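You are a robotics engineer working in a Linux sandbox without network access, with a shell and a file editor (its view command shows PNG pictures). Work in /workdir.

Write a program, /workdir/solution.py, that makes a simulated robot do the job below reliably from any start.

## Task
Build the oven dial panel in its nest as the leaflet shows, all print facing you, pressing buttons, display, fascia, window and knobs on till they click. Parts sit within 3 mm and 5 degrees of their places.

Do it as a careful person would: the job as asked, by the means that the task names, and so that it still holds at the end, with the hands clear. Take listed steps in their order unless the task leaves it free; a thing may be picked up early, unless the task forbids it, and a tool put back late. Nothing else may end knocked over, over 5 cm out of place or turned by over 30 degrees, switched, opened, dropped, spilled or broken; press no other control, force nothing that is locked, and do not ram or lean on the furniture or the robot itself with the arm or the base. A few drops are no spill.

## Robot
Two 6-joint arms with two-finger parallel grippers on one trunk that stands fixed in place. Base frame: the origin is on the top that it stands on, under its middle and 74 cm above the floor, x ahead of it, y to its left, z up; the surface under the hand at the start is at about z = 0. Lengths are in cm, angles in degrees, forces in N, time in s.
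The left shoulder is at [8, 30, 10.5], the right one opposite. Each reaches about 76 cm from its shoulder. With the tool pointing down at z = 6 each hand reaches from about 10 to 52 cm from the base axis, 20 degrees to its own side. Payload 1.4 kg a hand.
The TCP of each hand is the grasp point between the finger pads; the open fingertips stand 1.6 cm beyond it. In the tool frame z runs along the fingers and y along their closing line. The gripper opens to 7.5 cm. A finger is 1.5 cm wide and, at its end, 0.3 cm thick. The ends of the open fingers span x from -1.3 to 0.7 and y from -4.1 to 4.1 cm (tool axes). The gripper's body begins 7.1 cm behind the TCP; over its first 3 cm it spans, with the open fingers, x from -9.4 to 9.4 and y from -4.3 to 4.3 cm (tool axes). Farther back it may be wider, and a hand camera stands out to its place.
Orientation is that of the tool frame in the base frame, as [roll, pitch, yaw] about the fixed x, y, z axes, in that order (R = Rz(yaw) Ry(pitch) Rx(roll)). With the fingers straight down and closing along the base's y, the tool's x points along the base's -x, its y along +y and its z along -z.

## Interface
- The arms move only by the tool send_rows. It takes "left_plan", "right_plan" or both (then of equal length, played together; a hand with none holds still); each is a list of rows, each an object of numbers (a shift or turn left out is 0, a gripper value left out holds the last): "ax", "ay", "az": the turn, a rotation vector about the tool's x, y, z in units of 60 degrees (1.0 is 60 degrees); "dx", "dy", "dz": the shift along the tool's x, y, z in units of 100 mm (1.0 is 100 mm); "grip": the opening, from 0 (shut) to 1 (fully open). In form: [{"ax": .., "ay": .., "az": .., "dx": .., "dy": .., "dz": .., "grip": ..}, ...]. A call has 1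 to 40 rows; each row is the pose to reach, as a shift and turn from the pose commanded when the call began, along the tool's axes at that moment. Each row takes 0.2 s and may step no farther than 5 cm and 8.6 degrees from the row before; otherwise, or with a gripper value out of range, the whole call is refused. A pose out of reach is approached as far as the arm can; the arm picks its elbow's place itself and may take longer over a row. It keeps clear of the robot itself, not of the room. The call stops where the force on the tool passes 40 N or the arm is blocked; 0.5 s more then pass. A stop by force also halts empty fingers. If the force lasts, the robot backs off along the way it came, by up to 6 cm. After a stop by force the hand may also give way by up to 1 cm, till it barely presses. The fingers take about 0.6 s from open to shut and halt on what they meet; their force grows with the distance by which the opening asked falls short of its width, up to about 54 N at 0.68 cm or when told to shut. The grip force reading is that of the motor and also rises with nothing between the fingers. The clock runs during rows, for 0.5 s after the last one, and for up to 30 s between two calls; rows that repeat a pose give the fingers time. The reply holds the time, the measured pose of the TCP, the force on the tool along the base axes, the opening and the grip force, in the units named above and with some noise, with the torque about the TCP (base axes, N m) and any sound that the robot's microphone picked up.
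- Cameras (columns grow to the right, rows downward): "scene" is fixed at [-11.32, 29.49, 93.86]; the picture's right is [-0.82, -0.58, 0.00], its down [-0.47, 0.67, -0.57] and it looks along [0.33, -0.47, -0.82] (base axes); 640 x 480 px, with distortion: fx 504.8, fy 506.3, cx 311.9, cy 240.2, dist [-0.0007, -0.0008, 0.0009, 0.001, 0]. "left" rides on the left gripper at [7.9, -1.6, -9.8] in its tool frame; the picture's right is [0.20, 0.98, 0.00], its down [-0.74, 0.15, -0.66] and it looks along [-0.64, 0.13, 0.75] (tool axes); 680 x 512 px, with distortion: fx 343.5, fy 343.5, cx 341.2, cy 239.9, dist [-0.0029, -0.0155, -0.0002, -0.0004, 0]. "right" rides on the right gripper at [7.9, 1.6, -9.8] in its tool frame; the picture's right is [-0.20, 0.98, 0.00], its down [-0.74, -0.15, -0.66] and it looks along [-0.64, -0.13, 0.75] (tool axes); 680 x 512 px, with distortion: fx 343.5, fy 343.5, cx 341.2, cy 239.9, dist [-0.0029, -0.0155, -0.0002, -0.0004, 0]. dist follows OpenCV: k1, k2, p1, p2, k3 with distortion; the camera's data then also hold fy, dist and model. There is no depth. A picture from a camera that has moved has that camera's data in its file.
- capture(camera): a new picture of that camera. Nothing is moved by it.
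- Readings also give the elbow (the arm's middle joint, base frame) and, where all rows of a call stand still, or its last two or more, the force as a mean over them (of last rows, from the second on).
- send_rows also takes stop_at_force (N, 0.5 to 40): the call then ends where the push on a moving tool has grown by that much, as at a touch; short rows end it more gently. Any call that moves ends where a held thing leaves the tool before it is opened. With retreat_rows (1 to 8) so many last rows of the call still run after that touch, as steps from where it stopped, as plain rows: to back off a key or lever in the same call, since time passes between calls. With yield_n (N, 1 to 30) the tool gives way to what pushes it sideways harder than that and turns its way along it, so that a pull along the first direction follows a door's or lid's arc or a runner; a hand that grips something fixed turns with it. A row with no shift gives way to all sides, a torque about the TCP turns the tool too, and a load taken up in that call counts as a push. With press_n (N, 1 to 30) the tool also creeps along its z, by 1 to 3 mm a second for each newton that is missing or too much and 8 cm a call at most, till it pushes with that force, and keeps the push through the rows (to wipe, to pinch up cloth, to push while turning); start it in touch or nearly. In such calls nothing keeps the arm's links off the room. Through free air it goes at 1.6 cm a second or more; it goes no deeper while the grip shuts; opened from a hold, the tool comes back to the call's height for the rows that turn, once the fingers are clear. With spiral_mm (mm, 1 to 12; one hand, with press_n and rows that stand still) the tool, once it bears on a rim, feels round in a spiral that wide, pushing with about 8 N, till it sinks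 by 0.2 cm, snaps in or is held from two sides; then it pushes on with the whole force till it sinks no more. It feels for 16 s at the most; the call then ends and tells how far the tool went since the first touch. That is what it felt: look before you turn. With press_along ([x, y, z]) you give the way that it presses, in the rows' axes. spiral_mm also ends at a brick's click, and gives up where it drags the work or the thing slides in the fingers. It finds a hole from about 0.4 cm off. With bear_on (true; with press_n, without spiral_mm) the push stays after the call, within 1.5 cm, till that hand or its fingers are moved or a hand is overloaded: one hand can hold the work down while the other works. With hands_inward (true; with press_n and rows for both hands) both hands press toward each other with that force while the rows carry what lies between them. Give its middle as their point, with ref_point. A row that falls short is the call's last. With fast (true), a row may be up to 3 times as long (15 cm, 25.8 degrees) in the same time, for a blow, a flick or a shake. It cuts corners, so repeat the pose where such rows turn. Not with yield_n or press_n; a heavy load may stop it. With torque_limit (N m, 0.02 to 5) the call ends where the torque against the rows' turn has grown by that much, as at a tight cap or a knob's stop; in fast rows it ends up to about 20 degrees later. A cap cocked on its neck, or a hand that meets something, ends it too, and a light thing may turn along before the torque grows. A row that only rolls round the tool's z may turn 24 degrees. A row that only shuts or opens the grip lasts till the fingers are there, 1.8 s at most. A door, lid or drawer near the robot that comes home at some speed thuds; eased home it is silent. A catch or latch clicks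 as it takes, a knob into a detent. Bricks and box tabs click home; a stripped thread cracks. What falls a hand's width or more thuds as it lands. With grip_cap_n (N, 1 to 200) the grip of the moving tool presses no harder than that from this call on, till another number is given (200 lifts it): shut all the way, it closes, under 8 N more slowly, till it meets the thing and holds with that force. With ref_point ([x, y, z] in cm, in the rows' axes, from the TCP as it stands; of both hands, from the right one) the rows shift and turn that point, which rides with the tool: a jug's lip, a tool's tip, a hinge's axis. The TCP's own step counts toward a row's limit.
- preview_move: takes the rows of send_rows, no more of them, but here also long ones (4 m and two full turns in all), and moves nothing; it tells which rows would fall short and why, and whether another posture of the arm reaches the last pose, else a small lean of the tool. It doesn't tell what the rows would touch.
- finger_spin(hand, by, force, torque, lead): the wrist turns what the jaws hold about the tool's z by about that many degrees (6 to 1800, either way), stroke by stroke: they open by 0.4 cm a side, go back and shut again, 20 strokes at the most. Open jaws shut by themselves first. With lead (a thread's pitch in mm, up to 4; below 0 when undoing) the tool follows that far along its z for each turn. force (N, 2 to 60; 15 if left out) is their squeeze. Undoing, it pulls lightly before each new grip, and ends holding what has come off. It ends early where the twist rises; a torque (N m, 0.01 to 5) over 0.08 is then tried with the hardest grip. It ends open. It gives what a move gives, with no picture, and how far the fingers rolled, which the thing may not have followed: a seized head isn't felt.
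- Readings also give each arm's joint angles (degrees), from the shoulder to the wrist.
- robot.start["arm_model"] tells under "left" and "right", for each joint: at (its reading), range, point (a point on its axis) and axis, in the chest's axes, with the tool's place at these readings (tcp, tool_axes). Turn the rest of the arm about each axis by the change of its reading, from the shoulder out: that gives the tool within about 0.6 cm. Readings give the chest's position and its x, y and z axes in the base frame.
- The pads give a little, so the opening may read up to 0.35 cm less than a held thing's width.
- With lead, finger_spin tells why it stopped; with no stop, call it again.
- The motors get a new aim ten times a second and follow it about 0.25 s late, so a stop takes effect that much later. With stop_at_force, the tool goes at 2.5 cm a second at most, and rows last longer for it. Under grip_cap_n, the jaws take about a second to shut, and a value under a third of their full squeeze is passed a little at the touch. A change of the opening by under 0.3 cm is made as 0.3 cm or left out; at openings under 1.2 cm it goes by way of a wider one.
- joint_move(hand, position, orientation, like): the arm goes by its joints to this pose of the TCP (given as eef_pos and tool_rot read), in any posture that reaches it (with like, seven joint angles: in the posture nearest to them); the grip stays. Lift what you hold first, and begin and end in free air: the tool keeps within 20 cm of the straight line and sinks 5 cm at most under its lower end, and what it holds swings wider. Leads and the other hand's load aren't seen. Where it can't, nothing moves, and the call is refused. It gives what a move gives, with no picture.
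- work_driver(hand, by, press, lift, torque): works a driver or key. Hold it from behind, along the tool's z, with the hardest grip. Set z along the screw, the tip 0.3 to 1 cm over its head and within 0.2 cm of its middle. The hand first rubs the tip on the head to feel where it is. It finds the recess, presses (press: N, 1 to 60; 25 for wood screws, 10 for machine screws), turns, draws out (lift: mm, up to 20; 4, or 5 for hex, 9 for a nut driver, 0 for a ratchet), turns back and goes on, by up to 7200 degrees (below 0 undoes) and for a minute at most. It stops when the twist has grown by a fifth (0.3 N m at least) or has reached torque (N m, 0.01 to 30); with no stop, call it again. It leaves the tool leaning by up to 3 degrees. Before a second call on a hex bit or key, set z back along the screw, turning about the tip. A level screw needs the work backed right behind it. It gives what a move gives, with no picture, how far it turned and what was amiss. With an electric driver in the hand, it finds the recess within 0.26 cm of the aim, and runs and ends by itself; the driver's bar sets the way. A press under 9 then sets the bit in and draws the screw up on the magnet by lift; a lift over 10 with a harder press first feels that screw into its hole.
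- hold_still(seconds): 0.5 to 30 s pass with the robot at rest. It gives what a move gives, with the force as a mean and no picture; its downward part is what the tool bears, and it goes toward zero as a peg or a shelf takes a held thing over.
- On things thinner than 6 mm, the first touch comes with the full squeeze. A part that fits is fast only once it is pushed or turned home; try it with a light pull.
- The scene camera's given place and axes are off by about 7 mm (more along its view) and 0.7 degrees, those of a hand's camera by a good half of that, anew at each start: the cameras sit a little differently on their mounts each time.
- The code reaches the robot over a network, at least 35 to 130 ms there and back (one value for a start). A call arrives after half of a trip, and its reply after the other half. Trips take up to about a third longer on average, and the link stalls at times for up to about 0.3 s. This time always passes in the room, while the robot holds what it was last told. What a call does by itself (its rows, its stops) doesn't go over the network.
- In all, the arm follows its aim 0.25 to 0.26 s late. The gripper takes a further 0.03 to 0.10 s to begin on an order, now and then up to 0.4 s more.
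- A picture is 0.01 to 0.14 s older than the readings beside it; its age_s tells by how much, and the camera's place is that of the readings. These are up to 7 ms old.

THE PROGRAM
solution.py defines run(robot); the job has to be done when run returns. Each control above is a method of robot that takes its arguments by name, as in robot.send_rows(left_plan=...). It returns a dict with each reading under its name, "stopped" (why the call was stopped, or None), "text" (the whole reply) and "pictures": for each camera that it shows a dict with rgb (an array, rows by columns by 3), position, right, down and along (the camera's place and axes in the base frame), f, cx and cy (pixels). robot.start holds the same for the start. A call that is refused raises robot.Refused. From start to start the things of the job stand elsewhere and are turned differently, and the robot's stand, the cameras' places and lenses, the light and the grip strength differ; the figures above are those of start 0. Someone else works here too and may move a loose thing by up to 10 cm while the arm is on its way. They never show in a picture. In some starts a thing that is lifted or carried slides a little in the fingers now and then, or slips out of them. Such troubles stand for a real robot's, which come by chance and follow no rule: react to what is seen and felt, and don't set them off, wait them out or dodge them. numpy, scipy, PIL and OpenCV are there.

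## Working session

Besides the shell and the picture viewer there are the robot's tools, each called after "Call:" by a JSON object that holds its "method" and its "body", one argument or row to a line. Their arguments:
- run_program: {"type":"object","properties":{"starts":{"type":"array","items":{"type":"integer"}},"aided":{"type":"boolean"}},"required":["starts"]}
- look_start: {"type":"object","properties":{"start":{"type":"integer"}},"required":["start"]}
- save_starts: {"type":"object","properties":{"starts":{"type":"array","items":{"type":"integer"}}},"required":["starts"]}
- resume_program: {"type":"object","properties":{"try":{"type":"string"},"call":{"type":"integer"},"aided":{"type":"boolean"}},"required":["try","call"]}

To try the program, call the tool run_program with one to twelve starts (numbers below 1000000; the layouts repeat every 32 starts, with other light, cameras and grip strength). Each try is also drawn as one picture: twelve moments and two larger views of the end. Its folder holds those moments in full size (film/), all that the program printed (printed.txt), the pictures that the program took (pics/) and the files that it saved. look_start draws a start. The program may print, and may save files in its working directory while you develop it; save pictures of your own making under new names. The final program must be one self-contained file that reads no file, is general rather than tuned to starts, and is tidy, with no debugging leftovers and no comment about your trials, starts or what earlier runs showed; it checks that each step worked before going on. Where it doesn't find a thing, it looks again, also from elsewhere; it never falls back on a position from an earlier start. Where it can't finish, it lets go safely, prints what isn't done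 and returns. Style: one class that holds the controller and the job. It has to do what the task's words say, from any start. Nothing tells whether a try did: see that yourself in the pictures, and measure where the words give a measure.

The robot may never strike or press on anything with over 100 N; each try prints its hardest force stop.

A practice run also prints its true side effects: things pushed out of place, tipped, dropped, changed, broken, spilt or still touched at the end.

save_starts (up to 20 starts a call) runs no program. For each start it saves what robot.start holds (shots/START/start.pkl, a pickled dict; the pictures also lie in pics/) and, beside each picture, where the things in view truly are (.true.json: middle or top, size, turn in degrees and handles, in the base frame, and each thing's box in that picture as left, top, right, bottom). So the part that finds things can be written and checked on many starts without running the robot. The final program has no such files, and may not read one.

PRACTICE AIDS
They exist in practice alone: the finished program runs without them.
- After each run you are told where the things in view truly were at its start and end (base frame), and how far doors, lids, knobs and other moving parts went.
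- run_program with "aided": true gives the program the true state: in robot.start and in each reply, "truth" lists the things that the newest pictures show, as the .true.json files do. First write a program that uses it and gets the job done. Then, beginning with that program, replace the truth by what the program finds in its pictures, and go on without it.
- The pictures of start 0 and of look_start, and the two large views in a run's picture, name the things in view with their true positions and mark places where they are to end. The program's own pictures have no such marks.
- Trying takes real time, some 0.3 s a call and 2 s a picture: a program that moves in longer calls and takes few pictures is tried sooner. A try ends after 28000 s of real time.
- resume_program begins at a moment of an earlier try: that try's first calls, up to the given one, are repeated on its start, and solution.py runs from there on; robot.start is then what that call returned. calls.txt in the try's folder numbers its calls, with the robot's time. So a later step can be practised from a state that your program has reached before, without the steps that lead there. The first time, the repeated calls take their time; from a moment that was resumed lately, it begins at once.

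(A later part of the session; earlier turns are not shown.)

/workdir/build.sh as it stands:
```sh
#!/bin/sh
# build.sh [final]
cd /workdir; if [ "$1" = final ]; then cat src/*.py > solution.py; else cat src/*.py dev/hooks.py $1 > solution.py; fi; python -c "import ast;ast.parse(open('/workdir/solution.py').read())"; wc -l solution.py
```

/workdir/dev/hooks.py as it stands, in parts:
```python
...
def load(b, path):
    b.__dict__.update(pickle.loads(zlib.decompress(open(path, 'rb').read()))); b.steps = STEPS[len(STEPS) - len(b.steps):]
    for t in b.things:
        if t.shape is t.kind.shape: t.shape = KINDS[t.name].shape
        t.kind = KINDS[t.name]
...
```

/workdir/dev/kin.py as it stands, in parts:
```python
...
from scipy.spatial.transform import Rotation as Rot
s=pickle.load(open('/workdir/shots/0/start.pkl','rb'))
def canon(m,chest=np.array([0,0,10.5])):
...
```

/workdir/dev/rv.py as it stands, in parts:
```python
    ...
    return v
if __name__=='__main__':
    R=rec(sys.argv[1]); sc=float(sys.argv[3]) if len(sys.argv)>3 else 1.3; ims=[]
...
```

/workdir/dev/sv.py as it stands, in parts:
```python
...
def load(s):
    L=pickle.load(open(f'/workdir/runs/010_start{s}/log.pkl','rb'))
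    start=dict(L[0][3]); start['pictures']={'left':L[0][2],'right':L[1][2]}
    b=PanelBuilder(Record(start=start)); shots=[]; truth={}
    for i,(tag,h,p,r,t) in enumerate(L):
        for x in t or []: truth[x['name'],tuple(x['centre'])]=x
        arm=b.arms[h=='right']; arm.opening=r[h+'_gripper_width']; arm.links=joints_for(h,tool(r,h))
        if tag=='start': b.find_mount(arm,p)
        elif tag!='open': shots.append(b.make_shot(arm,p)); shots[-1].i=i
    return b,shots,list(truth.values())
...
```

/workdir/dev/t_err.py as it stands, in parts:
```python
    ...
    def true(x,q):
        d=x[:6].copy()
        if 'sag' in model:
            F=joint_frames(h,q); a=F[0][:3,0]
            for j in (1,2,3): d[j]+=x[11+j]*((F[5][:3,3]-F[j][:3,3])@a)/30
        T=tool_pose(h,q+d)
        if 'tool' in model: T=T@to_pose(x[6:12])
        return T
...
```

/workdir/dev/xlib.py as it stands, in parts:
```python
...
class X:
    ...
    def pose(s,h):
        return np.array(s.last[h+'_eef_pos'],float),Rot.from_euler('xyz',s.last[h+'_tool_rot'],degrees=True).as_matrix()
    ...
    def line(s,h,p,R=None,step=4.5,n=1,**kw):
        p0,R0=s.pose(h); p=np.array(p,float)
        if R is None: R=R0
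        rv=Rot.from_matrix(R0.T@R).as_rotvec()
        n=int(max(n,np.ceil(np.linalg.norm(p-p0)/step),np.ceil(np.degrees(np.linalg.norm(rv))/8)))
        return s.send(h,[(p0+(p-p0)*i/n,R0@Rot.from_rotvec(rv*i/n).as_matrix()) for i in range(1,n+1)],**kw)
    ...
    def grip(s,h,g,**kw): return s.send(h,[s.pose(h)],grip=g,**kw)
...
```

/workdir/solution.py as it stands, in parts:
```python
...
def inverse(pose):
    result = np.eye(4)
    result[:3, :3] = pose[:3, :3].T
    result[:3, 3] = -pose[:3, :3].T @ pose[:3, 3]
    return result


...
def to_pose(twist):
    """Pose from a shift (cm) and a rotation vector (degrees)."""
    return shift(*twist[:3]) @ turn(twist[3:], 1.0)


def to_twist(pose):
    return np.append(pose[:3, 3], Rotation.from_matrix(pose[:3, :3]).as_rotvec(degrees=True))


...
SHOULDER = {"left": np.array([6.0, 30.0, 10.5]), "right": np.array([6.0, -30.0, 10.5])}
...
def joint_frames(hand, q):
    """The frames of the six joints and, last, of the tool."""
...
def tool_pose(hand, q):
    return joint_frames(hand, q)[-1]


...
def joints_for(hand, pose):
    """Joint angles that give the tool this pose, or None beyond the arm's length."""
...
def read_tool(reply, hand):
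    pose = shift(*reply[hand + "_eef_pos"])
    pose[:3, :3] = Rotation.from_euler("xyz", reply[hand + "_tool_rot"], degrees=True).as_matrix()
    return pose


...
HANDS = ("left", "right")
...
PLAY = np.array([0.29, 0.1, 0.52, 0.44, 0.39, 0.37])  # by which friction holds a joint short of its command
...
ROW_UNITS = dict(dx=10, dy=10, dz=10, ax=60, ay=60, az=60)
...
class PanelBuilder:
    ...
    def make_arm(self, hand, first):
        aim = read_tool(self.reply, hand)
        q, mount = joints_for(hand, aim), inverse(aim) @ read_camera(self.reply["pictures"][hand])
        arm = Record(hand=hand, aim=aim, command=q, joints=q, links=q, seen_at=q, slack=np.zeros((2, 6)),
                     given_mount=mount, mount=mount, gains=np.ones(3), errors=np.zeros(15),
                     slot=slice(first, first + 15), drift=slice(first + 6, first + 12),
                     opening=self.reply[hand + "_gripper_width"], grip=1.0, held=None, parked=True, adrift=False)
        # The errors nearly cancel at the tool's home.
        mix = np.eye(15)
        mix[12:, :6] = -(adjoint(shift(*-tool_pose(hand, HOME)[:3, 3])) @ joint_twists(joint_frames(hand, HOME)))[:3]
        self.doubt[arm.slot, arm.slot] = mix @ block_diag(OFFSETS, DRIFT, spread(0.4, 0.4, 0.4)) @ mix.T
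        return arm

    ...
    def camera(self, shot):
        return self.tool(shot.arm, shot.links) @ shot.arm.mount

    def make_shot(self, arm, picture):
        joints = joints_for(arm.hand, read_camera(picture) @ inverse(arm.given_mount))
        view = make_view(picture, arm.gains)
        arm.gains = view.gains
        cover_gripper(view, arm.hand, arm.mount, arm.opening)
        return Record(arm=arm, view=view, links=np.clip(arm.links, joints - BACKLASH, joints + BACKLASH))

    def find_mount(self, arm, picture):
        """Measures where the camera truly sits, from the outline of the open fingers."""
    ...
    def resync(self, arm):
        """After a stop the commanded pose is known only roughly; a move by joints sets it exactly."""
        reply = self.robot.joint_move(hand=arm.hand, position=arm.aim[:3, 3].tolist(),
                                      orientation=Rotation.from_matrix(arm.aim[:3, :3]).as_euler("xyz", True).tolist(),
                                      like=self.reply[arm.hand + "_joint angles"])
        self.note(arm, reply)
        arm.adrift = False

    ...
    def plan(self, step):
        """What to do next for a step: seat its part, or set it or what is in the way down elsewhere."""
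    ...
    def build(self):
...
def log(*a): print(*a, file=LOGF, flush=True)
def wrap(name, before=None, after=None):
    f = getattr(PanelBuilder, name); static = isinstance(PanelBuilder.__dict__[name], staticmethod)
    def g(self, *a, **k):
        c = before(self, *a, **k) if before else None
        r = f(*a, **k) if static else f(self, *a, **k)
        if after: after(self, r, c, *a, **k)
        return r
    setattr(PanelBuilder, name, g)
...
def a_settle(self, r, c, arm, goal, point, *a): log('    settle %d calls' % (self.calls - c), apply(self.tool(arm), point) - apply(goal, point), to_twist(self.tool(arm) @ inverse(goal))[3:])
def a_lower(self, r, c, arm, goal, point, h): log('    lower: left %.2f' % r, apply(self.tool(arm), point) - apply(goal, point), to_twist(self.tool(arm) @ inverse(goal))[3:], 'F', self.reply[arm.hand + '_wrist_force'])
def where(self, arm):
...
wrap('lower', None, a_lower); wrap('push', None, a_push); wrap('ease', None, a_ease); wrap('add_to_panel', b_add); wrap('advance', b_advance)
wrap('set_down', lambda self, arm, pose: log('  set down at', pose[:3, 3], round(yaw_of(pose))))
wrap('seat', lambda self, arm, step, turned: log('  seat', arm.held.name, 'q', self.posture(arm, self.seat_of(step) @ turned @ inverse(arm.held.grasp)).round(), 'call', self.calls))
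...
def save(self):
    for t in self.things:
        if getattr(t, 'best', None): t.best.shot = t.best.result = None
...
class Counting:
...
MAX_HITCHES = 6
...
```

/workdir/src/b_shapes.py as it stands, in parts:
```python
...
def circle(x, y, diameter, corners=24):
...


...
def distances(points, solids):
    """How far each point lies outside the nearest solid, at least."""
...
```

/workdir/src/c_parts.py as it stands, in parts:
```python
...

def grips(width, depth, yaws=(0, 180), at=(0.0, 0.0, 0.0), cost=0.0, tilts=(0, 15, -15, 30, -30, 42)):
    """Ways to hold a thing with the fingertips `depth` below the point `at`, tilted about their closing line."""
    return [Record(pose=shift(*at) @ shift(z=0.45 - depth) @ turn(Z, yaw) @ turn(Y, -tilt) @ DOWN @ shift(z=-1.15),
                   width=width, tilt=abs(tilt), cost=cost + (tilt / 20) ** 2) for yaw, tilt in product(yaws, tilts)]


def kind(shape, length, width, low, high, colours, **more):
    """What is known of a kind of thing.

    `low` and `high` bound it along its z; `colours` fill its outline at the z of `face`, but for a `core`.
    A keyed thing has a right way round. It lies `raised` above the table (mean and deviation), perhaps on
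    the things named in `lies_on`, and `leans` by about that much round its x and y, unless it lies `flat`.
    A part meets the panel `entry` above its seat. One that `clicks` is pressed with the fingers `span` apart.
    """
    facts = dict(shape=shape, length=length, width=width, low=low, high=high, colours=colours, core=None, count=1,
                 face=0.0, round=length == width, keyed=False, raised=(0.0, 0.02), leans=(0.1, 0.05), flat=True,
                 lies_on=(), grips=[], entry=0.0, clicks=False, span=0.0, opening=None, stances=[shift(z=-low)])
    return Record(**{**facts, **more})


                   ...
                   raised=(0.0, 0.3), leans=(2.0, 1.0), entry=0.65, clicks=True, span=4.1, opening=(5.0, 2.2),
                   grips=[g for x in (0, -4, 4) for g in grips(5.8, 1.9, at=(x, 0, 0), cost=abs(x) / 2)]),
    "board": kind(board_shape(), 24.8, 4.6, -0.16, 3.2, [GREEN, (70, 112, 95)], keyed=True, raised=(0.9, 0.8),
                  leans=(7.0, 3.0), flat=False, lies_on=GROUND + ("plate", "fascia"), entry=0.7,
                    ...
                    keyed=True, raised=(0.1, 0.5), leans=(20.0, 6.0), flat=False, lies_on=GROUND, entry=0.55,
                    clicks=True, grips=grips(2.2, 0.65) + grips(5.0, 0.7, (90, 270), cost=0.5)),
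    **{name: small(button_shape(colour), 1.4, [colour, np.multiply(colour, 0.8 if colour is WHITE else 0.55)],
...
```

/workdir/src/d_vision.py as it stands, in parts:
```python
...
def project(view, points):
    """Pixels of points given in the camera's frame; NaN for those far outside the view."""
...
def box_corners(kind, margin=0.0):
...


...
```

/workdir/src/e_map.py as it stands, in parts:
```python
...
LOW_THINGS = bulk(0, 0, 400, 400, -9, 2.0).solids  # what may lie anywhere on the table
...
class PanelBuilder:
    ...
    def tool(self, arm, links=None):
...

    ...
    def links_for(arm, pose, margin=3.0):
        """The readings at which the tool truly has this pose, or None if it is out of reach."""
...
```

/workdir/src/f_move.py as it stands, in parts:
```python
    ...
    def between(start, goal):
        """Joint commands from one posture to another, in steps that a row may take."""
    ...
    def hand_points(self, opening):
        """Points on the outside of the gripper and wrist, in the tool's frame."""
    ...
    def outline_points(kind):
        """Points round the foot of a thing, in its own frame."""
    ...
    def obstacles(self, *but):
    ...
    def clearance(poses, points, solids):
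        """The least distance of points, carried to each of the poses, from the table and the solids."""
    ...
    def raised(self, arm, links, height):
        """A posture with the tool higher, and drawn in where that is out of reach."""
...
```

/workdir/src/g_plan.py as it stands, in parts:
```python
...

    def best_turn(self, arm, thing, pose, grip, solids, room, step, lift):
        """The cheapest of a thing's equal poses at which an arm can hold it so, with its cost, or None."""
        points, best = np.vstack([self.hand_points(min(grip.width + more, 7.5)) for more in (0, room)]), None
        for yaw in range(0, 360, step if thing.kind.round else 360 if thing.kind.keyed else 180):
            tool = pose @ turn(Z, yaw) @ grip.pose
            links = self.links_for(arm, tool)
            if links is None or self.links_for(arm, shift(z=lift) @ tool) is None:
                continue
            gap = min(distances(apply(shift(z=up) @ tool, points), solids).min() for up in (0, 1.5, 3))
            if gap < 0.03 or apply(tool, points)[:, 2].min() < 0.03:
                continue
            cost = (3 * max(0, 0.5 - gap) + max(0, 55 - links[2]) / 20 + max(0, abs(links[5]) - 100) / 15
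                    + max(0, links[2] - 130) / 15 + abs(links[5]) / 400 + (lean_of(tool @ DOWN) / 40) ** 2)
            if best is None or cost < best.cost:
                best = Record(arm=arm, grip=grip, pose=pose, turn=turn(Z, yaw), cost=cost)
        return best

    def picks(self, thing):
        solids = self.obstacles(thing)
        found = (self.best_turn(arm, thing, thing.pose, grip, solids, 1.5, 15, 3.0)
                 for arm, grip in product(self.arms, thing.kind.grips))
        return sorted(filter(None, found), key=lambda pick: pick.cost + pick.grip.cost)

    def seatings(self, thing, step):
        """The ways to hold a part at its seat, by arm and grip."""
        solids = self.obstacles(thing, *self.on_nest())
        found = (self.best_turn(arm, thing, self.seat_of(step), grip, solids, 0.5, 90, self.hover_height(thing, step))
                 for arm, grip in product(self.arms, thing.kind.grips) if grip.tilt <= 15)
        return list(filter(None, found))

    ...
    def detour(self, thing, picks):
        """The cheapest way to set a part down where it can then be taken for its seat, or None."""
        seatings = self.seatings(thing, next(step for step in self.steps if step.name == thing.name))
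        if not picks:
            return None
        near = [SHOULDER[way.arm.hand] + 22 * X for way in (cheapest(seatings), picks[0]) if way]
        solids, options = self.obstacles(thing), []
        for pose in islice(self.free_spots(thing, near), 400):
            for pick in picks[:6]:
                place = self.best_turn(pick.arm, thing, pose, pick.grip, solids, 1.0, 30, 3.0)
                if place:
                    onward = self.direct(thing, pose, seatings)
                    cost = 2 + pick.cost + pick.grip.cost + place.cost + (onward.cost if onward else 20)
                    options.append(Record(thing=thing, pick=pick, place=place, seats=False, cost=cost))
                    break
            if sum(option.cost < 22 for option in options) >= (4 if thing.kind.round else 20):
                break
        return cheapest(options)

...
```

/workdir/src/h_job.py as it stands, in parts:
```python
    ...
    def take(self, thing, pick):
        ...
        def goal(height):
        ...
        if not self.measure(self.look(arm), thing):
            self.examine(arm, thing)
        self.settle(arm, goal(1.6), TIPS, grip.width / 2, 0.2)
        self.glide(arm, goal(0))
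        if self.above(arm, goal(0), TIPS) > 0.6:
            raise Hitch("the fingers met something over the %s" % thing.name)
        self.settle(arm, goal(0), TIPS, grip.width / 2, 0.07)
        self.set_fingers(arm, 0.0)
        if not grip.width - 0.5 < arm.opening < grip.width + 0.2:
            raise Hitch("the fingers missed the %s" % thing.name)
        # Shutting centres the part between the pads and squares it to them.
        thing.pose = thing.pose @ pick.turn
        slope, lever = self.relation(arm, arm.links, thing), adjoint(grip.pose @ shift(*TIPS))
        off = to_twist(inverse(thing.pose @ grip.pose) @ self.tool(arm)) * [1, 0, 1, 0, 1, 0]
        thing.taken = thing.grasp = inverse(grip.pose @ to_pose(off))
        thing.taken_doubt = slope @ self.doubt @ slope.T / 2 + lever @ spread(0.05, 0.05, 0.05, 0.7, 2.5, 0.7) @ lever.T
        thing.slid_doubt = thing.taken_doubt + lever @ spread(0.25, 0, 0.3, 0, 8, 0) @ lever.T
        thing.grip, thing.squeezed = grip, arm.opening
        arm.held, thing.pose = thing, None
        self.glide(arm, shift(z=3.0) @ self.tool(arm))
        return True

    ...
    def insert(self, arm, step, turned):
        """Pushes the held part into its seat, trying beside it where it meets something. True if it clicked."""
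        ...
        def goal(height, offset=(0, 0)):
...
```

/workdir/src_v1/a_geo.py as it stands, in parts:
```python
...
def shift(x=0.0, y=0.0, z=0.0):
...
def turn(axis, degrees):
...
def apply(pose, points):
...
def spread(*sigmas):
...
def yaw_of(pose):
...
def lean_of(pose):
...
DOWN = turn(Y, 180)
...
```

```bash
cd /workdir && ls shots/0 shots/0/pics; python - <<'E'
import json,glob
for f in glob.glob('/workdir/shots/7/pics/*scene.true.json'):
    d=json.load(open(f)); d=d if isinstance(d,list) else d.get('things',d)
    for t in d: print({k:v for k,v in t.items() if k!='box'})
import collections
for s in range(32):
    names=collections.Counter()
    seen=set()
    for f in glob.glob(f'/workdir/shots/{s}/pics/*.true.json'):
        d=json.load(open(f)); d=d if isinstance(d,list) else d.get('things',d)
        for t in d: seen.add((t['name'],tuple(t.get('centre',()))))
    print(s,len(seen),end='; ')
E
```

```text
shots/0:
pics
start.pkl

shots/0/pics:
000_left.json
000_left.png
000_left.true.json
000_right.json
000_right.png
000_right.true.json
000_scene.json
000_scene.png
000_scene.true.json
{'name': 'grey back plate', 'centre': [18.2, 45.6, 1.4], 'size': [26.0, 5.8, 2.8], 'yaw': -77.0, 'tilt': 0, 'foot_top_z': [0.0, 2.8]}
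{'name': 'dial board', 'centre': [21.8, 15.7, 2.3], 'size': [24.8, 4.6, 3.3], 'yaw': 133.0, 'tilt': 4, 'foot_top_z': [0.0, 4.7]}
{'name': 'brass spacer', 'centre': [25.0, -10.4, 1.3], 'size': [1.2, 1.2, 1.8], 'yaw': -90.0, 'tilt': 0, 'foot_top_z': [0.4, 2.2]}
{'name': 'brass spacer', 'centre': [25.0, -14.2, 1.3], 'size': [1.2, 1.2, 1.8], 'yaw': -90.0, 'tilt': 0, 'foot_top_z': [0.4, 2.2]}
{'name': 'brass spacer', 'centre': [24.9, -18.0, 1.3], 'size': [1.2, 1.2, 1.8], 'yaw': -90.0, 'tilt': 0, 'foot_top_z': [0.4, 2.2]}
{'name': 'brass spacer', 'centre': [24.9, -21.8, 1.3], 'size': [1.2, 1.2, 1.8], 'yaw': -90.0, 'tilt': 0, 'foot_top_z': [0.4, 2.2]}
{'name': 'red button', 'centre': [19.7, -22.4, 1.3], 'size': [1.4, 1.4, 1.8], 'yaw': -90.0, 'tilt': 0, 'foot_top_z': [0.4, 2.2]}
{'name': 'orange button', 'centre': [19.8, -10.4, 1.3], 'size': [1.4, 1.4, 1.8], 'yaw': -90.0, 'tilt': 0, 'foot_top_z': [0.4, 2.2]}
{'name': 'yellow button', 'centre': [19.7, -30.4, 1.3], 'size': [1.4, 1.4, 1.8], 'yaw': -90.0, 'tilt': 0, 'foot_top_z': [0.4, 2.2]}
{'name': 'white button', 'centre': [19.7, -18.4, 1.3], 'size': [1.4, 1.4, 1.8], 'yaw': -90.0, 'tilt': 0, 'foot_top_z': [0.4, 2.2]}
{'name': 'blue button', 'centre': [19.7, -26.4, 1.3], 'size': [1.4, 1.4, 1.8], 'yaw': -90.0, 'tilt': 0, 'foot_top_z': [0.4, 2.2]}
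{'name': 'green button', 'centre': [19.8, -14.4, 1.3], 'size': [1.4, 1.4, 1.8], 'yaw': -90.0, 'tilt': 0, 'foot_top_z': [0.4, 2.2]}
{'name': 'silver-topped knob', 'centre': [24.9, -25.9, 1.3], 'size': [2.8, 2.8, 1.8], 'yaw': -90.0, 'tilt': 0, 'foot_top_z': [0.4, 2.2]}
{'name': 'silver-topped knob', 'centre': [24.9, -30.6, 1.3], 'size': [2.8, 2.8, 1.8], 'yaw': -90.0, 'tilt': 0, 'foot_top_z': [0.4, 2.2]}
{'name': 'digit display', 'centre': [30.9, 31.6, 0.8], 'size': [5.0, 2.2, 1.4], 'yaw': 85.0, 'tilt': 4, 'foot_top_z': [-0.1, 1.7]}
{'name': 'black fascia', 'centre': [47.7, -26.0, 1.7], 'size': [26.0, 5.8, 3.3], 'yaw': -69.0, 'tilt': 0, 'foot_top_z': [0.0, 3.3]}
0 16; 1 16; 2 16; 3 16; 4 16; 5 16; 6 16; 7 16; 8 16; 9 16; 10 16; 11 16; 12 16; 13 16; 14 16; 15 16; 16 16; 17 16; 18 16; 19 16; 20 16; 21 16; 22 16; 23 16; 24 16; 25 16; 26 16; 27 16; 28 16; 29 16; 30 16; 31 16; 
```

```bash
cd /workdir && cat > dev/mock.py <<'E'
"""Dry run of the job with ideal vision: python mock.py STATE.pkl|start ..."""
import sys,os,pickle,time,zlib
os.makedirs('/tmp/mock',exist_ok=True); os.chdir('/tmp/mock')
exec(compile(open('/workdir/solution.py').read(),'/workdir/solution.py','exec'))
class Refused(Exception): pass
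class Mock:
    Refused=Refused
    def __init__(s,pic): s.pic=pic; s.aim={}; s.q={}; s.open={'left':0,'right':0}; s.low=99
    def reply(s,text=''):
        r=dict(stopped=None,text=text,clock=0)
        for h in HANDS:
            T=tool_pose(h,s.q[h]); r[h+'_eef_pos']=T[:3,3]; r[h+'_tool_rot']=Rotation.from_matrix(T[:3,:3]).as_euler('xyz',True); r[h+'_gripper_width']=s.open[h]; r[h+'_wrist_force']=0; r[h+'_joint angles']=[0]*7
        return r
    def send_rows(s,**k):
        (key,plan),=k.items(); h=key[:-5]; prev=a=s.aim[h]; arm=s.b.arms[h=='right']
        for row in plan:
            T=a@to_pose(np.array([row[k]*v for k,v in ROW_UNITS.items()])); d=to_twist(inverse(prev)@T); prev=T
            assert np.linalg.norm(d[:3])<=5 and np.linalg.norm(d[3:])<=8.6,d
            q=joints_for(h,T); assert q is not None; pl=PLAY+[0,.0165*np.hypot(*(joint_frames(h,q)[3][:2,3]-SHOULDER[h][:2])),0,0,0,0]; s.q[h]=np.clip(s.q[h],q-pl,q+pl)
        s.aim[h]=T; g=plan[-1]['grip']*7.5; names=[f.name for f in traceback.extract_stack()]
        if g>0 or not arm.held: s.open[h]=g
        if g==0 and 'take' in names and not arm.held: s.open[h]=s.width-.1
        return s.reply('heard: snap' if 'push' in names and s.b.steps[0].name not in('plate','spacer','board') else '')
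    def capture(s,camera):
        p=dict(s.pic); arm=s.b.arms[camera=='right']; C=tool_pose(camera,s.q[camera])@arm.given_mount
        p.update(position=C[:3,3],right=C[:3,0],down=C[:3,1],along=C[:3,2]); return dict(pictures={camera:p})
P=PanelBuilder; FULL=os.environ.get('FULL')
def fake(pose): return Record(pose=pose,share=.9,count=99.,information=np.zeros((6,6)))
def patch():
    P.measure=lambda self,shot,t:True
    P.seek=lambda self,shot,t,pose,w:fake(inverse(self.camera(shot))@pose)
    P.accept=lambda self,shot,t,r:None
    if not FULL: P.measure_held=lambda self,shot:None
    wrap('take',lambda self,t,pick:setattr(M,'width',pick.grip.width))
def from_survey(s):
    L=pickle.load(open(f'/workdir/runs/010_start{s}/log.pkl','rb')); start=dict(L[0][3]); start['pictures']={'left':L[0][2],'right':L[1][2]}
    b=P(Record(start=start)); shots=[]; b.calls=0; b.surveying=True
    for tag,h,p,r,t in L:
        arm=b.arms[h=='right']; arm.opening=r[h+'_gripper_width']; arm.links=joints_for(h,read_tool(r,h))
        if tag=='start': b.find_mount(arm,p)
        elif tag!='open': shots.append(b.make_shot(arm,p))
    for th in b.things: (b.find_leaflet if th.name=='leaflet' else b.find)(th,shots)
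    for arm in b.arms: arm.command=arm.joints=arm.links; arm.aim=tool_pose(arm.hand,arm.links); arm.grip=0
    b.calls=s; save(b); b.surveying=False
if __name__=='__main__':
    LOGF=open('pre.txt','w')
    for a in sys.argv[1:]:
        if a.isdigit() and not os.path.exists(f'state{a}.pkl'): from_survey(int(a))
    patch(); save=lambda s:None
    pic=pickle.load(open('/workdir/shots/0/start.pkl','rb'))['pictures']['left']
    for a in sys.argv[1:]:
        M=Mock(pic); b=P.__new__(P); load(b,f'state{a}.pkl' if a.isdigit() else a); M.start=dict(pictures=dict(left=0,right=0)); b.robot=c=Counting(M); c.b=M.b=b; b.calls=0; b.surveying=False
        for arm in b.arms: M.aim[arm.hand]=arm.aim; M.q[arm.hand]=arm.joints
        b.find_mount=lambda *a:1; b.survey=lambda:None; T0=time.time(); tag=a if a.isdigit() else a.split('start')[1].split('/')[0]; LOGF=open(f'log{tag}.txt','w'); NOTES.clear(); REC.clear(); MAX_HITCHES=2
        try: b.build()
        except Exception: print(traceback.format_exc()[-700:])
        L=open(f'log{tag}.txt').read().split('\n')
        print(tag,'calls',b.calls,'t %.0f'%(time.time()-T0),NOTES,'relays',[L[i-k].split()[1] for i,l in enumerate(L) if l.startswith('  set down') for k in [next(k for k in range(50) if L[i-k].startswith('  take '))]],'max cost',max(float(l.split('cost')[1].split()[0]) for l in L if l.startswith('  take ')),flush=True)
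E
cd dev; (FULL=1 timeout 560 python mock.py 2 7 11 14 > /tmp/m1.txt 2>&1 &) ; timeout 560 python mock.py 16 24 26 29; cat /tmp/m1.txt
```

```text
16 calls 424 t 5 [] relays ['fascia'] max cost 1.0
, line 1312, in plan
    raise Hitch("there is no way to take the %s" % step.name)
Hitch: there is no way to take the display

During handling of the above exception, another exception occurred:

Traceback (most recent call last):
  File "/workdir/dev/mock.py", line 55, in <module>
    try: b.build()
         ~~~~~~~^^
  File "/workdir/solution.py", line 1530, in build
    self.hitched(hitch)  # DEV
    ~~~~~~~~~~~~^^^^^^^
  File "/workdir/solution.py", line 1602, in hitched
    if len([n for n in NOTES if n.startswith('H:')]) >= MAX_HITCHES: raise RuntimeError('hitches')
                                                                     ^^^^^^^^^^^^^^^^^^^^^^^^^^^^^
RuntimeError: hitches

24 calls 292 t 3 ['H:there is no way to take the display', 'H:there is no way to take the display'] relays [] max cost 0.9
^^^^^^^^^^^^^^^^^
  File "/workdir/solution.py", line 1089, in travel
    raise Hitch("no clear route")
Hitch: no clear route

During handling of the above exception, another exception occurred:

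Traceback (most recent call last):
  File "/workdir/dev/mock.py", line 55, in <module>
    try: b.build()
         ~~~~~~~^^
  File "/workdir/solution.py", line 1530, in build
    self.hitched(hitch)  # DEV
    ~~~~~~~~~~~~^^^^^^^
  File "/workdir/solution.py", line 1602, in hitched
    if len([n for n in NOTES if n.startswith('H:')]) >= MAX_HITCHES: raise RuntimeError('hitches')
                                                                     ^^^^^^^^^^^^^^^^^^^^^^^^^^^^^
RuntimeError: hitches

26 calls 362 t 7 ['H:no clear route', 'H:no clear route'] relays ['display', 'plate', 'board', 'fascia'] max cost 1.0
", line 1312, in plan
    raise Hitch("there is no way to take the %s" % step.name)
Hitch: there is no way to take the fascia

During handling of the above exception, another exception occurred:

Traceback (most recent call last):
  File "/workdir/dev/mock.py", line 55, in <module>
    try: b.build()
         ~~~~~~~^^
  File "/workdir/solution.py", line 1530, in build
    self.hitched(hitch)  # DEV
    ~~~~~~~~~~~~^^^^^^^
  File "/workdir/solution.py", line 1602, in hitched
    if len([n for n in NOTES if n.startswith('H:')]) >= MAX_HITCHES: raise RuntimeError('hitches')
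                                                                     ^^^^^^^^^^^^^^^^^^^^^^^^^^^^^
RuntimeError: hitches

29 calls 322 t 4 ['H:there is no way to take the fascia', 'H:there is no way to take the fascia'] relays ['board'] max cost 1.1
, line 1312, in plan
    raise Hitch("there is no way to take the %s" % step.name)
Hitch: there is no way to take the display

During handling of the above exception, another exception occurred:

Traceback (most recent call last):
  File "/workdir/dev/mock.py", line 55, in <module>
    try: b.build()
         ~~~~~~~^^
  File "/workdir/solution.py", line 1530, in build
    self.hitched(hitch)  # DEV
    ~~~~~~~~~~~~^^^^^^^
  File "/workdir/solution.py", line 1602, in hitched
    if len([n for n in NOTES if n.startswith('H:')]) >= MAX_HITCHES: raise RuntimeError('hitches')
                                                                     ^^^^^^^^^^^^^^^^^^^^^^^^^^^^^
RuntimeError: hitches

2 calls 322 t 11 ['H:there is no way to take the display', 'H:there is no way to take the display'] relays ['plate', 'board'] max cost 1.4
7 calls 504 t 15 [] relays ['display', 'board', 'yellow', 'fascia', 'knob'] max cost 1.7
```

```bash
cd /workdir; sleep 20; tail -2 /tmp/m1.txt; for s in 2 24 26 29; do grep -B4 -m1 HITCH /tmp/mock/log$s.txt | cut -c1-160; done; cat > /tmp/q.py <<'E'
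import sys; sys.path.insert(0,'/workdir/dev')
from mock import *
for s,n in ((2,'display'),(24,'display'),(29,'fascia'),(26,'window')):
    b=P.__new__(P); load(b,f'state{s}.pkl'); t=b.named[n]
    print(s,n,t.pose[:3,3],round(yaw_of(t.pose)),round(lean_of(t.pose)),[ (np.hypot(*(t.pose[:2,3]-SHOULDER[h][:2])).round(1)) for h in HANDS],'leaflet',apply(b.named['leaflet'].pose,[[-21,-14.85,0],[21,-14.85,0]]).round().tolist(),len(b.picks(t)))
    for g in t.kind.grips:
        for arm in b.arms:
            T=t.pose@g.pose; q=b.links_for(arm,T); 
            if q is not None:
                pts=b.hand_points(min(g.width+1.5,7.5)); print('   ',arm.hand,g.tilt,g.width,q.round(),b.links_for(arm,shift(z=3)@T) is not None,distances(apply(T,pts),b.obstacles(t)).min().round(2),apply(T,pts)[:,2].min().round(2))
E
python /tmp/q.py
```

```text
14 calls 389 t 9 ["H:the knob wasn't found", "H:the knob wasn't found"] relays ['board', 'window'] max cost 0.7
      TEXT [''] call 319
    height seen 0.0
    SEATED green [0. 0. 0. 0. 0. 0.]
STEP display [0.   0.   3.71] call 320 clock 0 real 11 cpu 195
HITCH there is no way to take the display call 320 shot 80 in build>advance>plan
      TEXT [''] call 289
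    height seen 0.0
    SEATED green [  0.   0.   0.   0.   0. 180.]
STEP display [0.   0.   3.71] call 290 clock 0 real 3 cpu 201
HITCH there is no way to take the display call 290 shot 72 in build>advance>plan
      TEXT [''] call 161
      TEXT [''] call 162
    taken: w 3.70 off [ 0.    0.    0.    0.01 -0.    0.  ]
  seat board q [ -73.   46.   62.   66.   12. -102.] call 162
HITCH no clear route call 162 shot 40 in build>advance>seat>insert>travel
      TEXT [''] call 319
    height seen 0.0
    SEATED display [0. 0. 0. 0. 0. 0.]
STEP fascia [0.  0.  4.1] call 320 clock 0 real 4 cpu 212
HITCH there is no way to take the fascia call 320 shot 82 in build>advance>plan
2 display [57.07 56.23  1.2 ] 99 20 [np.float64(57.4), np.float64(100.2)] leaflet [[44.0, 50.0, 0.0], [47.0, 8.0, 0.0]] 0
24 display [60.23 23.85  0.96] 174 21 [np.float64(54.6), np.float64(76.4)] leaflet [[43.0, 17.0, 0.0], [40.0, -25.0, 0.0]] 0
    left 30 2.2 [  0.  47.  67.  36. -21.   5.] True 5.16 -0.42
    left 42 2.2 [  0.  37.  89.  11. -19.  10.] True 3.62 -0.45
29 fascia [ 53.62 -60.31   3.29] 54 0 [np.float64(102.1), np.float64(56.5)] leaflet [[48.0, -3.0, 0.0], [50.0, -45.0, 0.0]] 0
26 window [42.53 10.04  1.8 ] 91 0 [np.float64(41.6), np.float64(54.2)] leaflet [[41.0, 1.0, 0.0], [41.0, -41.0, 0.0]] 11
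    left 15 3.0 [-16.  24. 100.  47. -17. 113.] True 0.66 1.45
    right 30 3.0 [43. 56. 46. 61. 22. 46.] True -2.77 1.25
    left 30 3.0 [-10.  24. 107.  38. -32. 108.] True 0.66 1.38
    right 42 3.0 [40. 46. 68. 40. 31. 45.] True -4.16 1.18
```

```bash
cd /workdir; python - <<'E'
import json,glob,numpy as np
S={'L':np.array([6,30]),'R':np.array([6,-30])}
for s in range(32):
    T={}
    for f in glob.glob(f'shots/{s}/pics/*.true.json'):
        d=json.load(open(f)); d=d if isinstance(d,list) else d.get('things',d)
        for t in d: T[t['name'],tuple(t['centre'])]=t
    out=[]
    for t in T.values():
        c=np.array(t['centre'][:2]); h=min(S,key=lambda h:np.linalg.norm(c-S[h])); r=np.linalg.norm(c-S[h])
        if r>47 or r<15:
            az=np.degrees(np.arctan2(*(c-S[h])[::-1])); out.append('%s %s r%.0f az%.0f rel%.0f t%d'%(t['name'].split()[-1],h,r,az,(t['yaw']-az+90)%180-90,t['tilt']))
    if out: print(s,'; '.join(out))
E
```

```text
0 display L r56 az-21 rel-63 t20
2 board L r53 az46 rel-57 t5; fascia R r47 az18 rel-84 t0
6 display L r61 az-21 rel-38 t20; fascia R r54 az-42 rel82 t0
7 button R r14 az-2 rel-88 t0; button R r14 az15 rel75 t0
9 board L r53 az34 rel54 t0; fascia R r51 az25 rel-42 t0
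12 fascia R r51 az25 rel-12 t0
13 fascia R r48 az17 rel-69 t0
14 fascia R r49 az-78 rel76 t0
15 display L r48 az22 rel-84 t20; fascia R r47 az5 rel77 t0
17 display L r52 az-20 rel-48 t20
18 board L r49 az34 rel-53 t15
19 button R r12 az-40 rel-52 t0
20 display L r50 az14 rel85 t20
23 display L r58 az34 rel-54 t20
24 button R r14 az-5 rel-76 t0; display L r55 az-7 rel1 t20
25 display L r54 az29 rel48 t20
26 fascia R r51 az-25 rel40 t0
27 button R r15 az1 rel-90 t0; display L r48 az37 rel24 t24
28 spacer R r15 az-57 rel-4 t0; fascia R r54 az-43 rel-46 t0
29 fascia R r56 az-33 rel86 t0
```

```bash
cd /workdir; python - <<'E'
p='/workdir/src/c_parts.py'; s=open(p).read()
i=s.index("def grips("); j=s.index("def kind(")
s=s[:i]+'''def grips(width, depth, yaws=(0, 180), at=(0.0, 0.0, 0.0), cost=0.0, tilts=(0, 15, 30, 42), skews=(0,)):
    """Ways to hold a thing with the fingertips `depth` below the point `at`, tilted about their closing line.

    A grip that is skew to the thing's sides reaches farther, but only serves to bring the thing nearer.
    """
    def pose(yaw, tilt, skew):
        return shift(*at) @ shift(z=0.45 - depth) @ turn(Z, yaw) @ turn(X, skew) @ turn(Y, -tilt) @ DOWN @ shift(z=-1.15)

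    tilts, skews = (sorted({*angles, *np.negative(angles)}) for angles in (tilts, skews))
    return [Record(pose=pose(yaw, tilt, skew), shut=pose(yaw, tilt, skew / 2), width=width, tilt=abs(tilt),
                   skew=abs(skew), cost=cost + (min(abs(tilt), 45) / 20) ** 2 + abs(skew) / 3)
            for yaw, tilt, skew in product(yaws, tilts, skews)]


'''+s[j:]
s=s.replace('''grips(5.8, 1.9, at=(x, 0, 0), cost=abs(x) / 2)]),''','''grips(5.8, 1.9, at=(x, 0, 0), cost=abs(x) / 2)]
                   + grips(5.8, 1.8, skews=(9, 16))),''')
s=s.replace('''clicks=True, grips=grips(2.2, 0.65) + grips(5.0, 0.7, (90, 270), cost=0.5)),''','''clicks=True, grips=grips(2.2, 0.65) + grips(2.2, 0.8, skews=(10, 20))
                    + grips(5.0, 0.7, (90, 270), cost=0.5, tilts=(0, 15, 30, 42, 52, 62))),''')
open(p,'w').write(s)
p='/workdir/src/g_plan.py'; s=open(p).read()
s=s.replace("def best_turn(self, arm, thing, pose, grip, solids, room, step, lift):","def best_turn(self, arm, thing, pose, grip, solids, room=1.5, step=15, lift=3.0, floor=0.03):")
s=s.replace("apply(tool, points)[:, 2].min() < 0.03","apply(tool, points)[:, 2].min() < floor")
s=s.replace("grip, solids, 1.5, 15, 3.0)","grip, solids)")
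s=s.replace("pick.grip, solids, 1.0, 30, 3.0)","pick.grip, solids, 1.0, 30, floor=-0.4)")
s=s.replace("if grip.tilt <= 15)","if grip.tilt <= 15 and not grip.skew)")
open(p,'w').write(s)
p='/workdir/src/h_job.py'; s=open(p).read()
s=s.replace("< grip.width + 0.2:","< grip.width + 0.2 + grip.skew / 25:")
s=s.replace("inverse(grip.pose @ to_pose(off))","inverse(grip.shut @ to_pose(off))")
s=s.replace('''        thing.taken_doubt = slope @ self.doubt @ slope.T / 2 + lever @ spread(0.05, 0.05, 0.05, 0.7, 2.5, 0.7) @ lever.T
''','''        seating = spread(*[0.05 + grip.skew / 80] * 3, 0.7 + grip.skew / 2, 2.5, 0.7 + grip.skew / 5)
        thing.taken_doubt = slope @ self.doubt @ slope.T / 2 + lever @ seating @ lever.T
''')
open(p,'w').write(s)
E
./build.sh; cat /tmp/m1.txt | grep calls; python /tmp/q.py | cut -c1-150; cat > /tmp/q2.py <<'E'
import sys; sys.path.insert(0,'/workdir/dev')
from mock import *
E
grep -A3 -m3 "take board" /tmp/mock/log26.txt | grep -v TEXT; grep "set down" /tmp/mock/log26.txt
```

```text
1657 solution.py
2 calls 322 t 11 ['H:there is no way to take the display', 'H:there is no way to take the display'] relays ['plate', 'board'] max cost 1.4
7 calls 504 t 15 [] relays ['display', 'board', 'yellow', 'fascia', 'knob'] max cost 1.7
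11 calls 458 t 12 [] relays ['board', 'display', 'fascia'] max cost 1.0
14 calls 389 t 9 ["H:the knob wasn't found", "H:the knob wasn't found"] relays ['board', 'window'] max cost 0.7
2 display [57.07 56.23  1.2 ] 99 20 [np.float64(57.4), np.float64(100.2)] leaflet [[44.0, 50.0, 0.0], [47.0, 8.0, 0.0]] 0
    left 52 5.0 [ 28.  54.  52.  44.  -9. -15.] True -0.18 0.32
    left 62 5.0 [ 30.  45.  74.  22. -12. -15.] True -0.24 0.26
24 display [60.23 23.85  0.96] 174 21 [np.float64(54.6), np.float64(76.4)] leaflet [[43.0, 17.0, 0.0], [40.0, -25.0, 0.0]] 1
    left 30 2.2 [  0.  47.  67.  36. -21.   5.] True 5.16 -0.42
    left 42 2.2 [  0.  37.  89.  11. -19.  10.] True 3.62 -0.45
    left 30 2.2 [  6.  51.  67.  32. -41.  10.] True 5.33 -1.08
    left 30 2.2 [  3.  49.  67.  34. -31.   7.] True 5.19 -0.85
    left 30 2.2 [ -3.  46.  68.  36. -10.   3.] True 4.18 -0.25
    left 30 2.2 [-7. 45. 67. 37.  0.  1.] True 2.51 0.06
    left 42 2.2 [  6.  41.  90.   4. -37.  20.] True 3.81 -1.22
    left 42 2.2 [  3.  39.  90.   8. -28.  14.] True 3.7 -0.85
    left 42 2.2 [-3. 36. 89. 12. -9.  5.] True 3.53 -0.31
    left 42 2.2 [-7. 36. 89. 12.  0.  1.] True 2.65 0.01
29 fascia [ 53.62 -60.31   3.29] 54 0 [np.float64(102.1), np.float64(56.5)] leaflet [[48.0, -3.0, 0.0], [50.0, -45.0, 0.0]] 9
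    right 15 5.8 [-22.  65.  32.  69. -20.  77.] False 0.13 0.59
    right 0 5.8 [-27.  56.  45.  61.  -4.  82.] True 4.42 0.5
    right 15 5.8 [-32.  53.  49.  58.  12.  87.] True 5.94 0.43
    right 30 5.8 [-38.  54.  48.  60.  29.  92.] True 7.96 0.39
    right 42 5.8 [-42.  59.  42.  65.  42.  98.] True 9.73 0.34
    right 30 5.8 [-46.  66.  35.  66.  31. -78.] True 8.49 0.47
    right 15 5.8 [-42.  57.  46.  60.  15. -84.] True 5.38 0.59
    right 0 5.8 [-37.  54.  49.  58.  -1. -89.] True 3.02 0.5
    right 15 5.8 [-32.  54.  47.  61. -18. -94.] True 1.62 0.43
    right 30 5.8 [ -26.   60.   38.   69.  -34. -101.] True 1.03 0.39
26 window [42.53 10.04  1.8 ] 91 0 [np.float64(41.6), np.float64(54.2)] leaflet [[41.0, 1.0, 0.0], [41.0, -41.0, 0.0]] 12
    left 42 3.0 [ -6.  27. 110.  31. -44. 105.] True 0.36 1.26
    left 30 3.0 [-10.  24. 107.  38. -32. 108.] True 0.66 1.38
    left 15 3.0 [-16.  24. 100.  47. -17. 113.] True 0.66 1.45
    right 30 3.0 [43. 56. 46. 61. 22. 46.] True -2.77 1.25
    right 42 3.0 [40. 46. 68. 40. 31. 45.] True -4.16 1.18
  take board [40.88 24.12  0.99] left tilt 15 w 3.8 cost 0.2 q [-15.  18. 107.  52.  -2. -90.] call 154
--
  take board [16.55 14.46  0.06] right tilt 0 w 3.8 cost 0.2 q [81. 51. 57. 76. -0. 71.] call 174
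  set down at [ 19.55 -18.54   1.4 ] -90
  set down at [13.55  2.46  0.  ] 90
  set down at [16.55 14.46  0.16] 60
  set down at [19.55  5.46  3.3 ] -120
```

```bash
cd /workdir/dev; cat > /tmp/q3.py <<'E'
import sys; sys.path.insert(0,'/workdir/dev')
from mock import *
b=P.__new__(P); load(b,'state2.pkl')
L=pickle.load(open('/workdir/runs/010_start2/log.pkl','rb')); ims=[]
for i in (5,6):
    tag,h,p,r,t=L[i]; arm=b.arms[h=='right']; arm.links=joints_for(h,read_tool(r,h)); sh=b.make_shot(arm,p); im=p['rgb'][:,:,::-1].copy()
    lf=b.named['leaflet']; C=np.maximum(apply(lf.pose,box_corners(lf.kind)),-99)
    for a in range(8):
        for k in (1,2,4):
            if not a&k:
                px=project(sh.view,apply(inverse(b.camera(sh)),np.linspace(C[a],C[a|k],60)))
                for q in px[np.isfinite(px).all(1)]: cv2.circle(im,tuple(q.astype(int)),1,(0,0,255),-1)
    ims.append(im[::-1,::-1])
cv2.imwrite('/workdir/view/a.png',np.hstack(ims+[cv2.resize(cv2.imread('/workdir/shots/2/pics/000_scene.png')[:384,:400],(533,512))]))
E
python /tmp/q3.py
```

```text
(no output)
```

View /workdir/view/a.png

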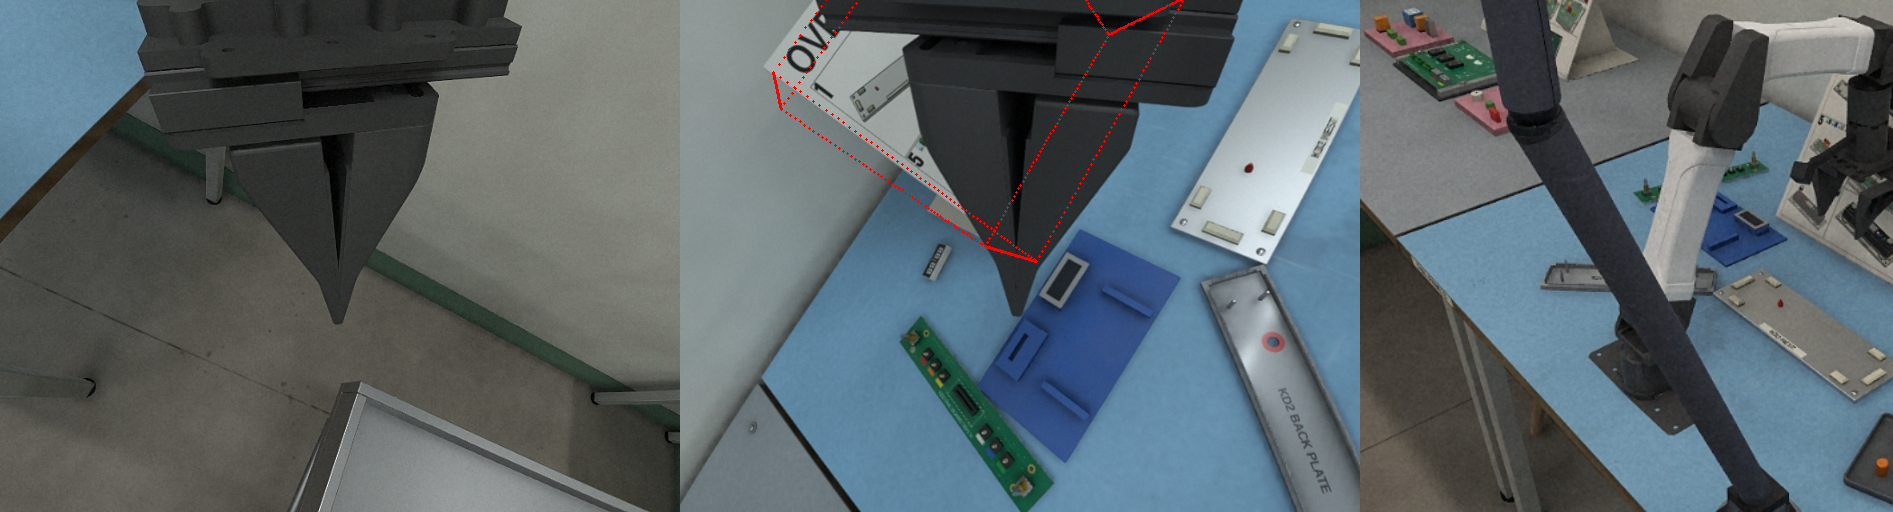

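```bash
cd /workdir; python - <<'E'
p='/workdir/src/c_parts.py'; s=open(p).read()
i=s.index("def grips("); j=s.index("def kind(")
s=s[:i]+'''def grips(width, depth, yaws=(0, 180), at=(0.0, 0.0, 0.0), cost=0.0, tilts=(0, 15, 30, 42), rolls=(0,), swings=(0,)):
    """Ways to hold a thing with the fingertips `depth` below the point `at`, tilted about their closing line.

    A grip whose closing line is skew, by a roll or a swing, reaches farther but only serves to move the thing.
    """
    def pose(yaw, roll, tilt):
        return shift(*at) @ shift(z=0.45 - depth) @ turn(Z, yaw) @ turn(X, roll) @ turn(Y, -tilt) @ DOWN @ shift(z=-1.15)

    angles = (sorted({*some, *np.negative(some)}) for some in (tilts, rolls, swings))
    return [Record(pose=pose(yaw + swing, roll, tilt), shut=pose(yaw + swing / 2, roll / 2, tilt), width=width,
                   tilt=abs(tilt), skew=np.hypot(roll, swing),
                   cost=cost + (min(abs(tilt), 45) / 20) ** 2 + np.hypot(roll, swing) / 3)
            for yaw, tilt, roll, swing in product(yaws, *angles)]


'''+s[j:]
s=s.replace("skews=(9, 16)","rolls=(9, 16)").replace("skews=(10, 20)","rolls=(10, 20)")
s=s.replace("tilts=(0, 15, 30, 42, 52, 62))","tilts=(0, 15, 30, 42, 52, 62), swings=(0, 8, 15))")
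open(p,'w').write(s)
p='/workdir/src/h_job.py'; s=open(p).read()
s=s.replace("0.7 + grip.skew / 5)","0.7 + grip.skew / 2)")
open(p,'w').write(s)
E
./build.sh; cat > /tmp/q2.py <<'E'
import sys; sys.path.insert(0,'/workdir/dev')
from mock import *
import mock
old=P.travel
def tr(self,arm,goal,opening=None):
    try: return old(self,arm,goal,opening)
    except Hitch:
        pts=np.vstack([self.hand_points(arm.opening),apply(arm.held.grasp,self.outline_points(arm.held.kind))]); S=self.obstacles()
        print('start',arm.command.round(),'goal',goal.round(),self.clearance([self.tool(arm,q) for q in (arm.command,goal)],pts,S+LOW_THINGS))
        for h in (0,3,7):
            a,b=self.raised(arm,arm.command,h),self.raised(arm,goal,h); print(h,a.round(),b.round(),self.clearance([self.tool(arm,q) for q in self.between(a,b)],pts,S+LOW_THINGS).round(1))
        for tk in ((5,78,85,0),(-15,90,85,0)):
          for roll in (0,90,-90):
            print(tk,roll,self.clearance([self.tool(arm,q) for q in self.between(np.array([arm.command[0],*tk,roll]),np.array([goal[0],*tk,roll]))],pts,S+LOW_THINGS).round(1))
        raise
P.travel=tr
sys.argv=['x','26']
exec(open('/workdir/dev/mock.py').read().split("if __name__=='__main__':")[1].replace('\n    ','\n'),vars(mock))
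E
python /tmp/q2.py 2>&1 | head -12; cd dev; python mock.py 2 24 29 2>&1 | grep calls
```

```text
1658 solution.py
start [-15.  15. 102.  59.  -2. -90.] goal [ -73.   45.   56.   71.   12. -102.] [1.59 2.  ]
0 [-15.  15. 102.  59.  -2. -90.] [ -73.   45.   56.   71.   12. -102.] [ 1.7  1.8  1.9  2.1  2.2  2.3  2.4  2.5  2.   0.4 -1.2 -2.8 -3.9 -4.5 -4.8 -5.6 -4.9 -4.2 -3.4 -2.6 -1.7 -0.8  0.2  1.3  2.2  2.2  2.2  2.1  2.   2.   2.   2. ]
3 [-15.  14.  97.  66.  -2. -90.] [ -73.   46.   48.   79.   12. -102.] [ 4.7  4.9  5.   5.1  5.2  5.3  5.5  3.9  2.4  0.8 -0.7 -2.3 -2.6 -3.8 -4.1 -4.4 -3.7 -3.1 -2.3 -1.6 -0.7  0.1  1.1  2.   3.   4.1  5.1  5.   5.   5.   5.   5.   5. ]
7 [-15.  13.  88.  75.  -2. -90.] [ -74.   37.   55.   82.   12. -101.] [ 8.7  8.8  8.9  9.   7.5  5.7  4.   2.3  0.6 -0.2 -1.2 -1.6 -1.5 -0.7  0.1  1.   1.9  2.9  4.   5.1  6.3  7.5  8.8  8.8  8.9  8.9  8.3  7.8]
(5, 78, 85, 0) 0 [12.4 12.2 12.  11.7 11.6 11.6 11.3  9.3  7.3  5.3  3.4  1.5 -0.4 -2.3]
(5, 78, 85, 0) 90 [ 7.   6.5  7.4  8.9 10.5  9.9  7.8  5.7  3.7  1.7 -0.3 -2.2 -4.  -5.8]
(5, 78, 85, 0) -90 [14.  11.   8.   7.   5.8  7.1  8.8 10.6 10.8  8.8  6.7  4.7  2.7  0.7]
(-15, 90, 85, 0) 0 [12.8 12.8 12.8 12.8 11.8 10.2  8.7  7.1  5.6  4.1  2.6  0.9 -0.8 -2.3]
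(-15, 90, 85, 0) 90 [ 8.7  8.7  8.3  8.2  7.7  6.1  4.5  3.   1.5  0.8 -1.1 -3.  -4.8 -6.3]
(-15, 90, 85, 0) -90 [8.8 9.1 9.3 9.4 9.4 9.4 9.3 9.1 8.1 6.8 5.8 4.6 3.6 3.2]
start [-27.  51.  46.  76.  10.  43.] goal [ 68.  13. 105.  51.  -2.  -6.] [0.28 1.  ]
0 [-27.  51.  46.  76.  10.  43.] [ 68.  13. 105.  51.  -2.  -6.] [ 0.4  0.4  0.1 -1.7 -3.4 -5.  -5.5 -5.5 -6.1 -6.9 -6.7 -6.9 -7.  -6.9 -7.  -7.  -7.  -6.4 -6.8 -6.7 -6.7 -6.8 -6.9 -6.7 -6.9 -6.4 -6.8 -5.9 -5.  -4.  -3.  -2.  -0.9 -0.1 -0.  -0.1 -0.1  0.1 -0.1
2 calls 322 t 6 ['H:there is no way to take the display', 'H:there is no way to take the display'] relays ['plate', 'board'] max cost 1.4
24 calls 451 t 6 ['H:no clear route'] relays ['display', 'fascia'] max cost 0.9
29 calls 434 t 6 [] relays ['board', 'fascia'] max cost 1.1
```

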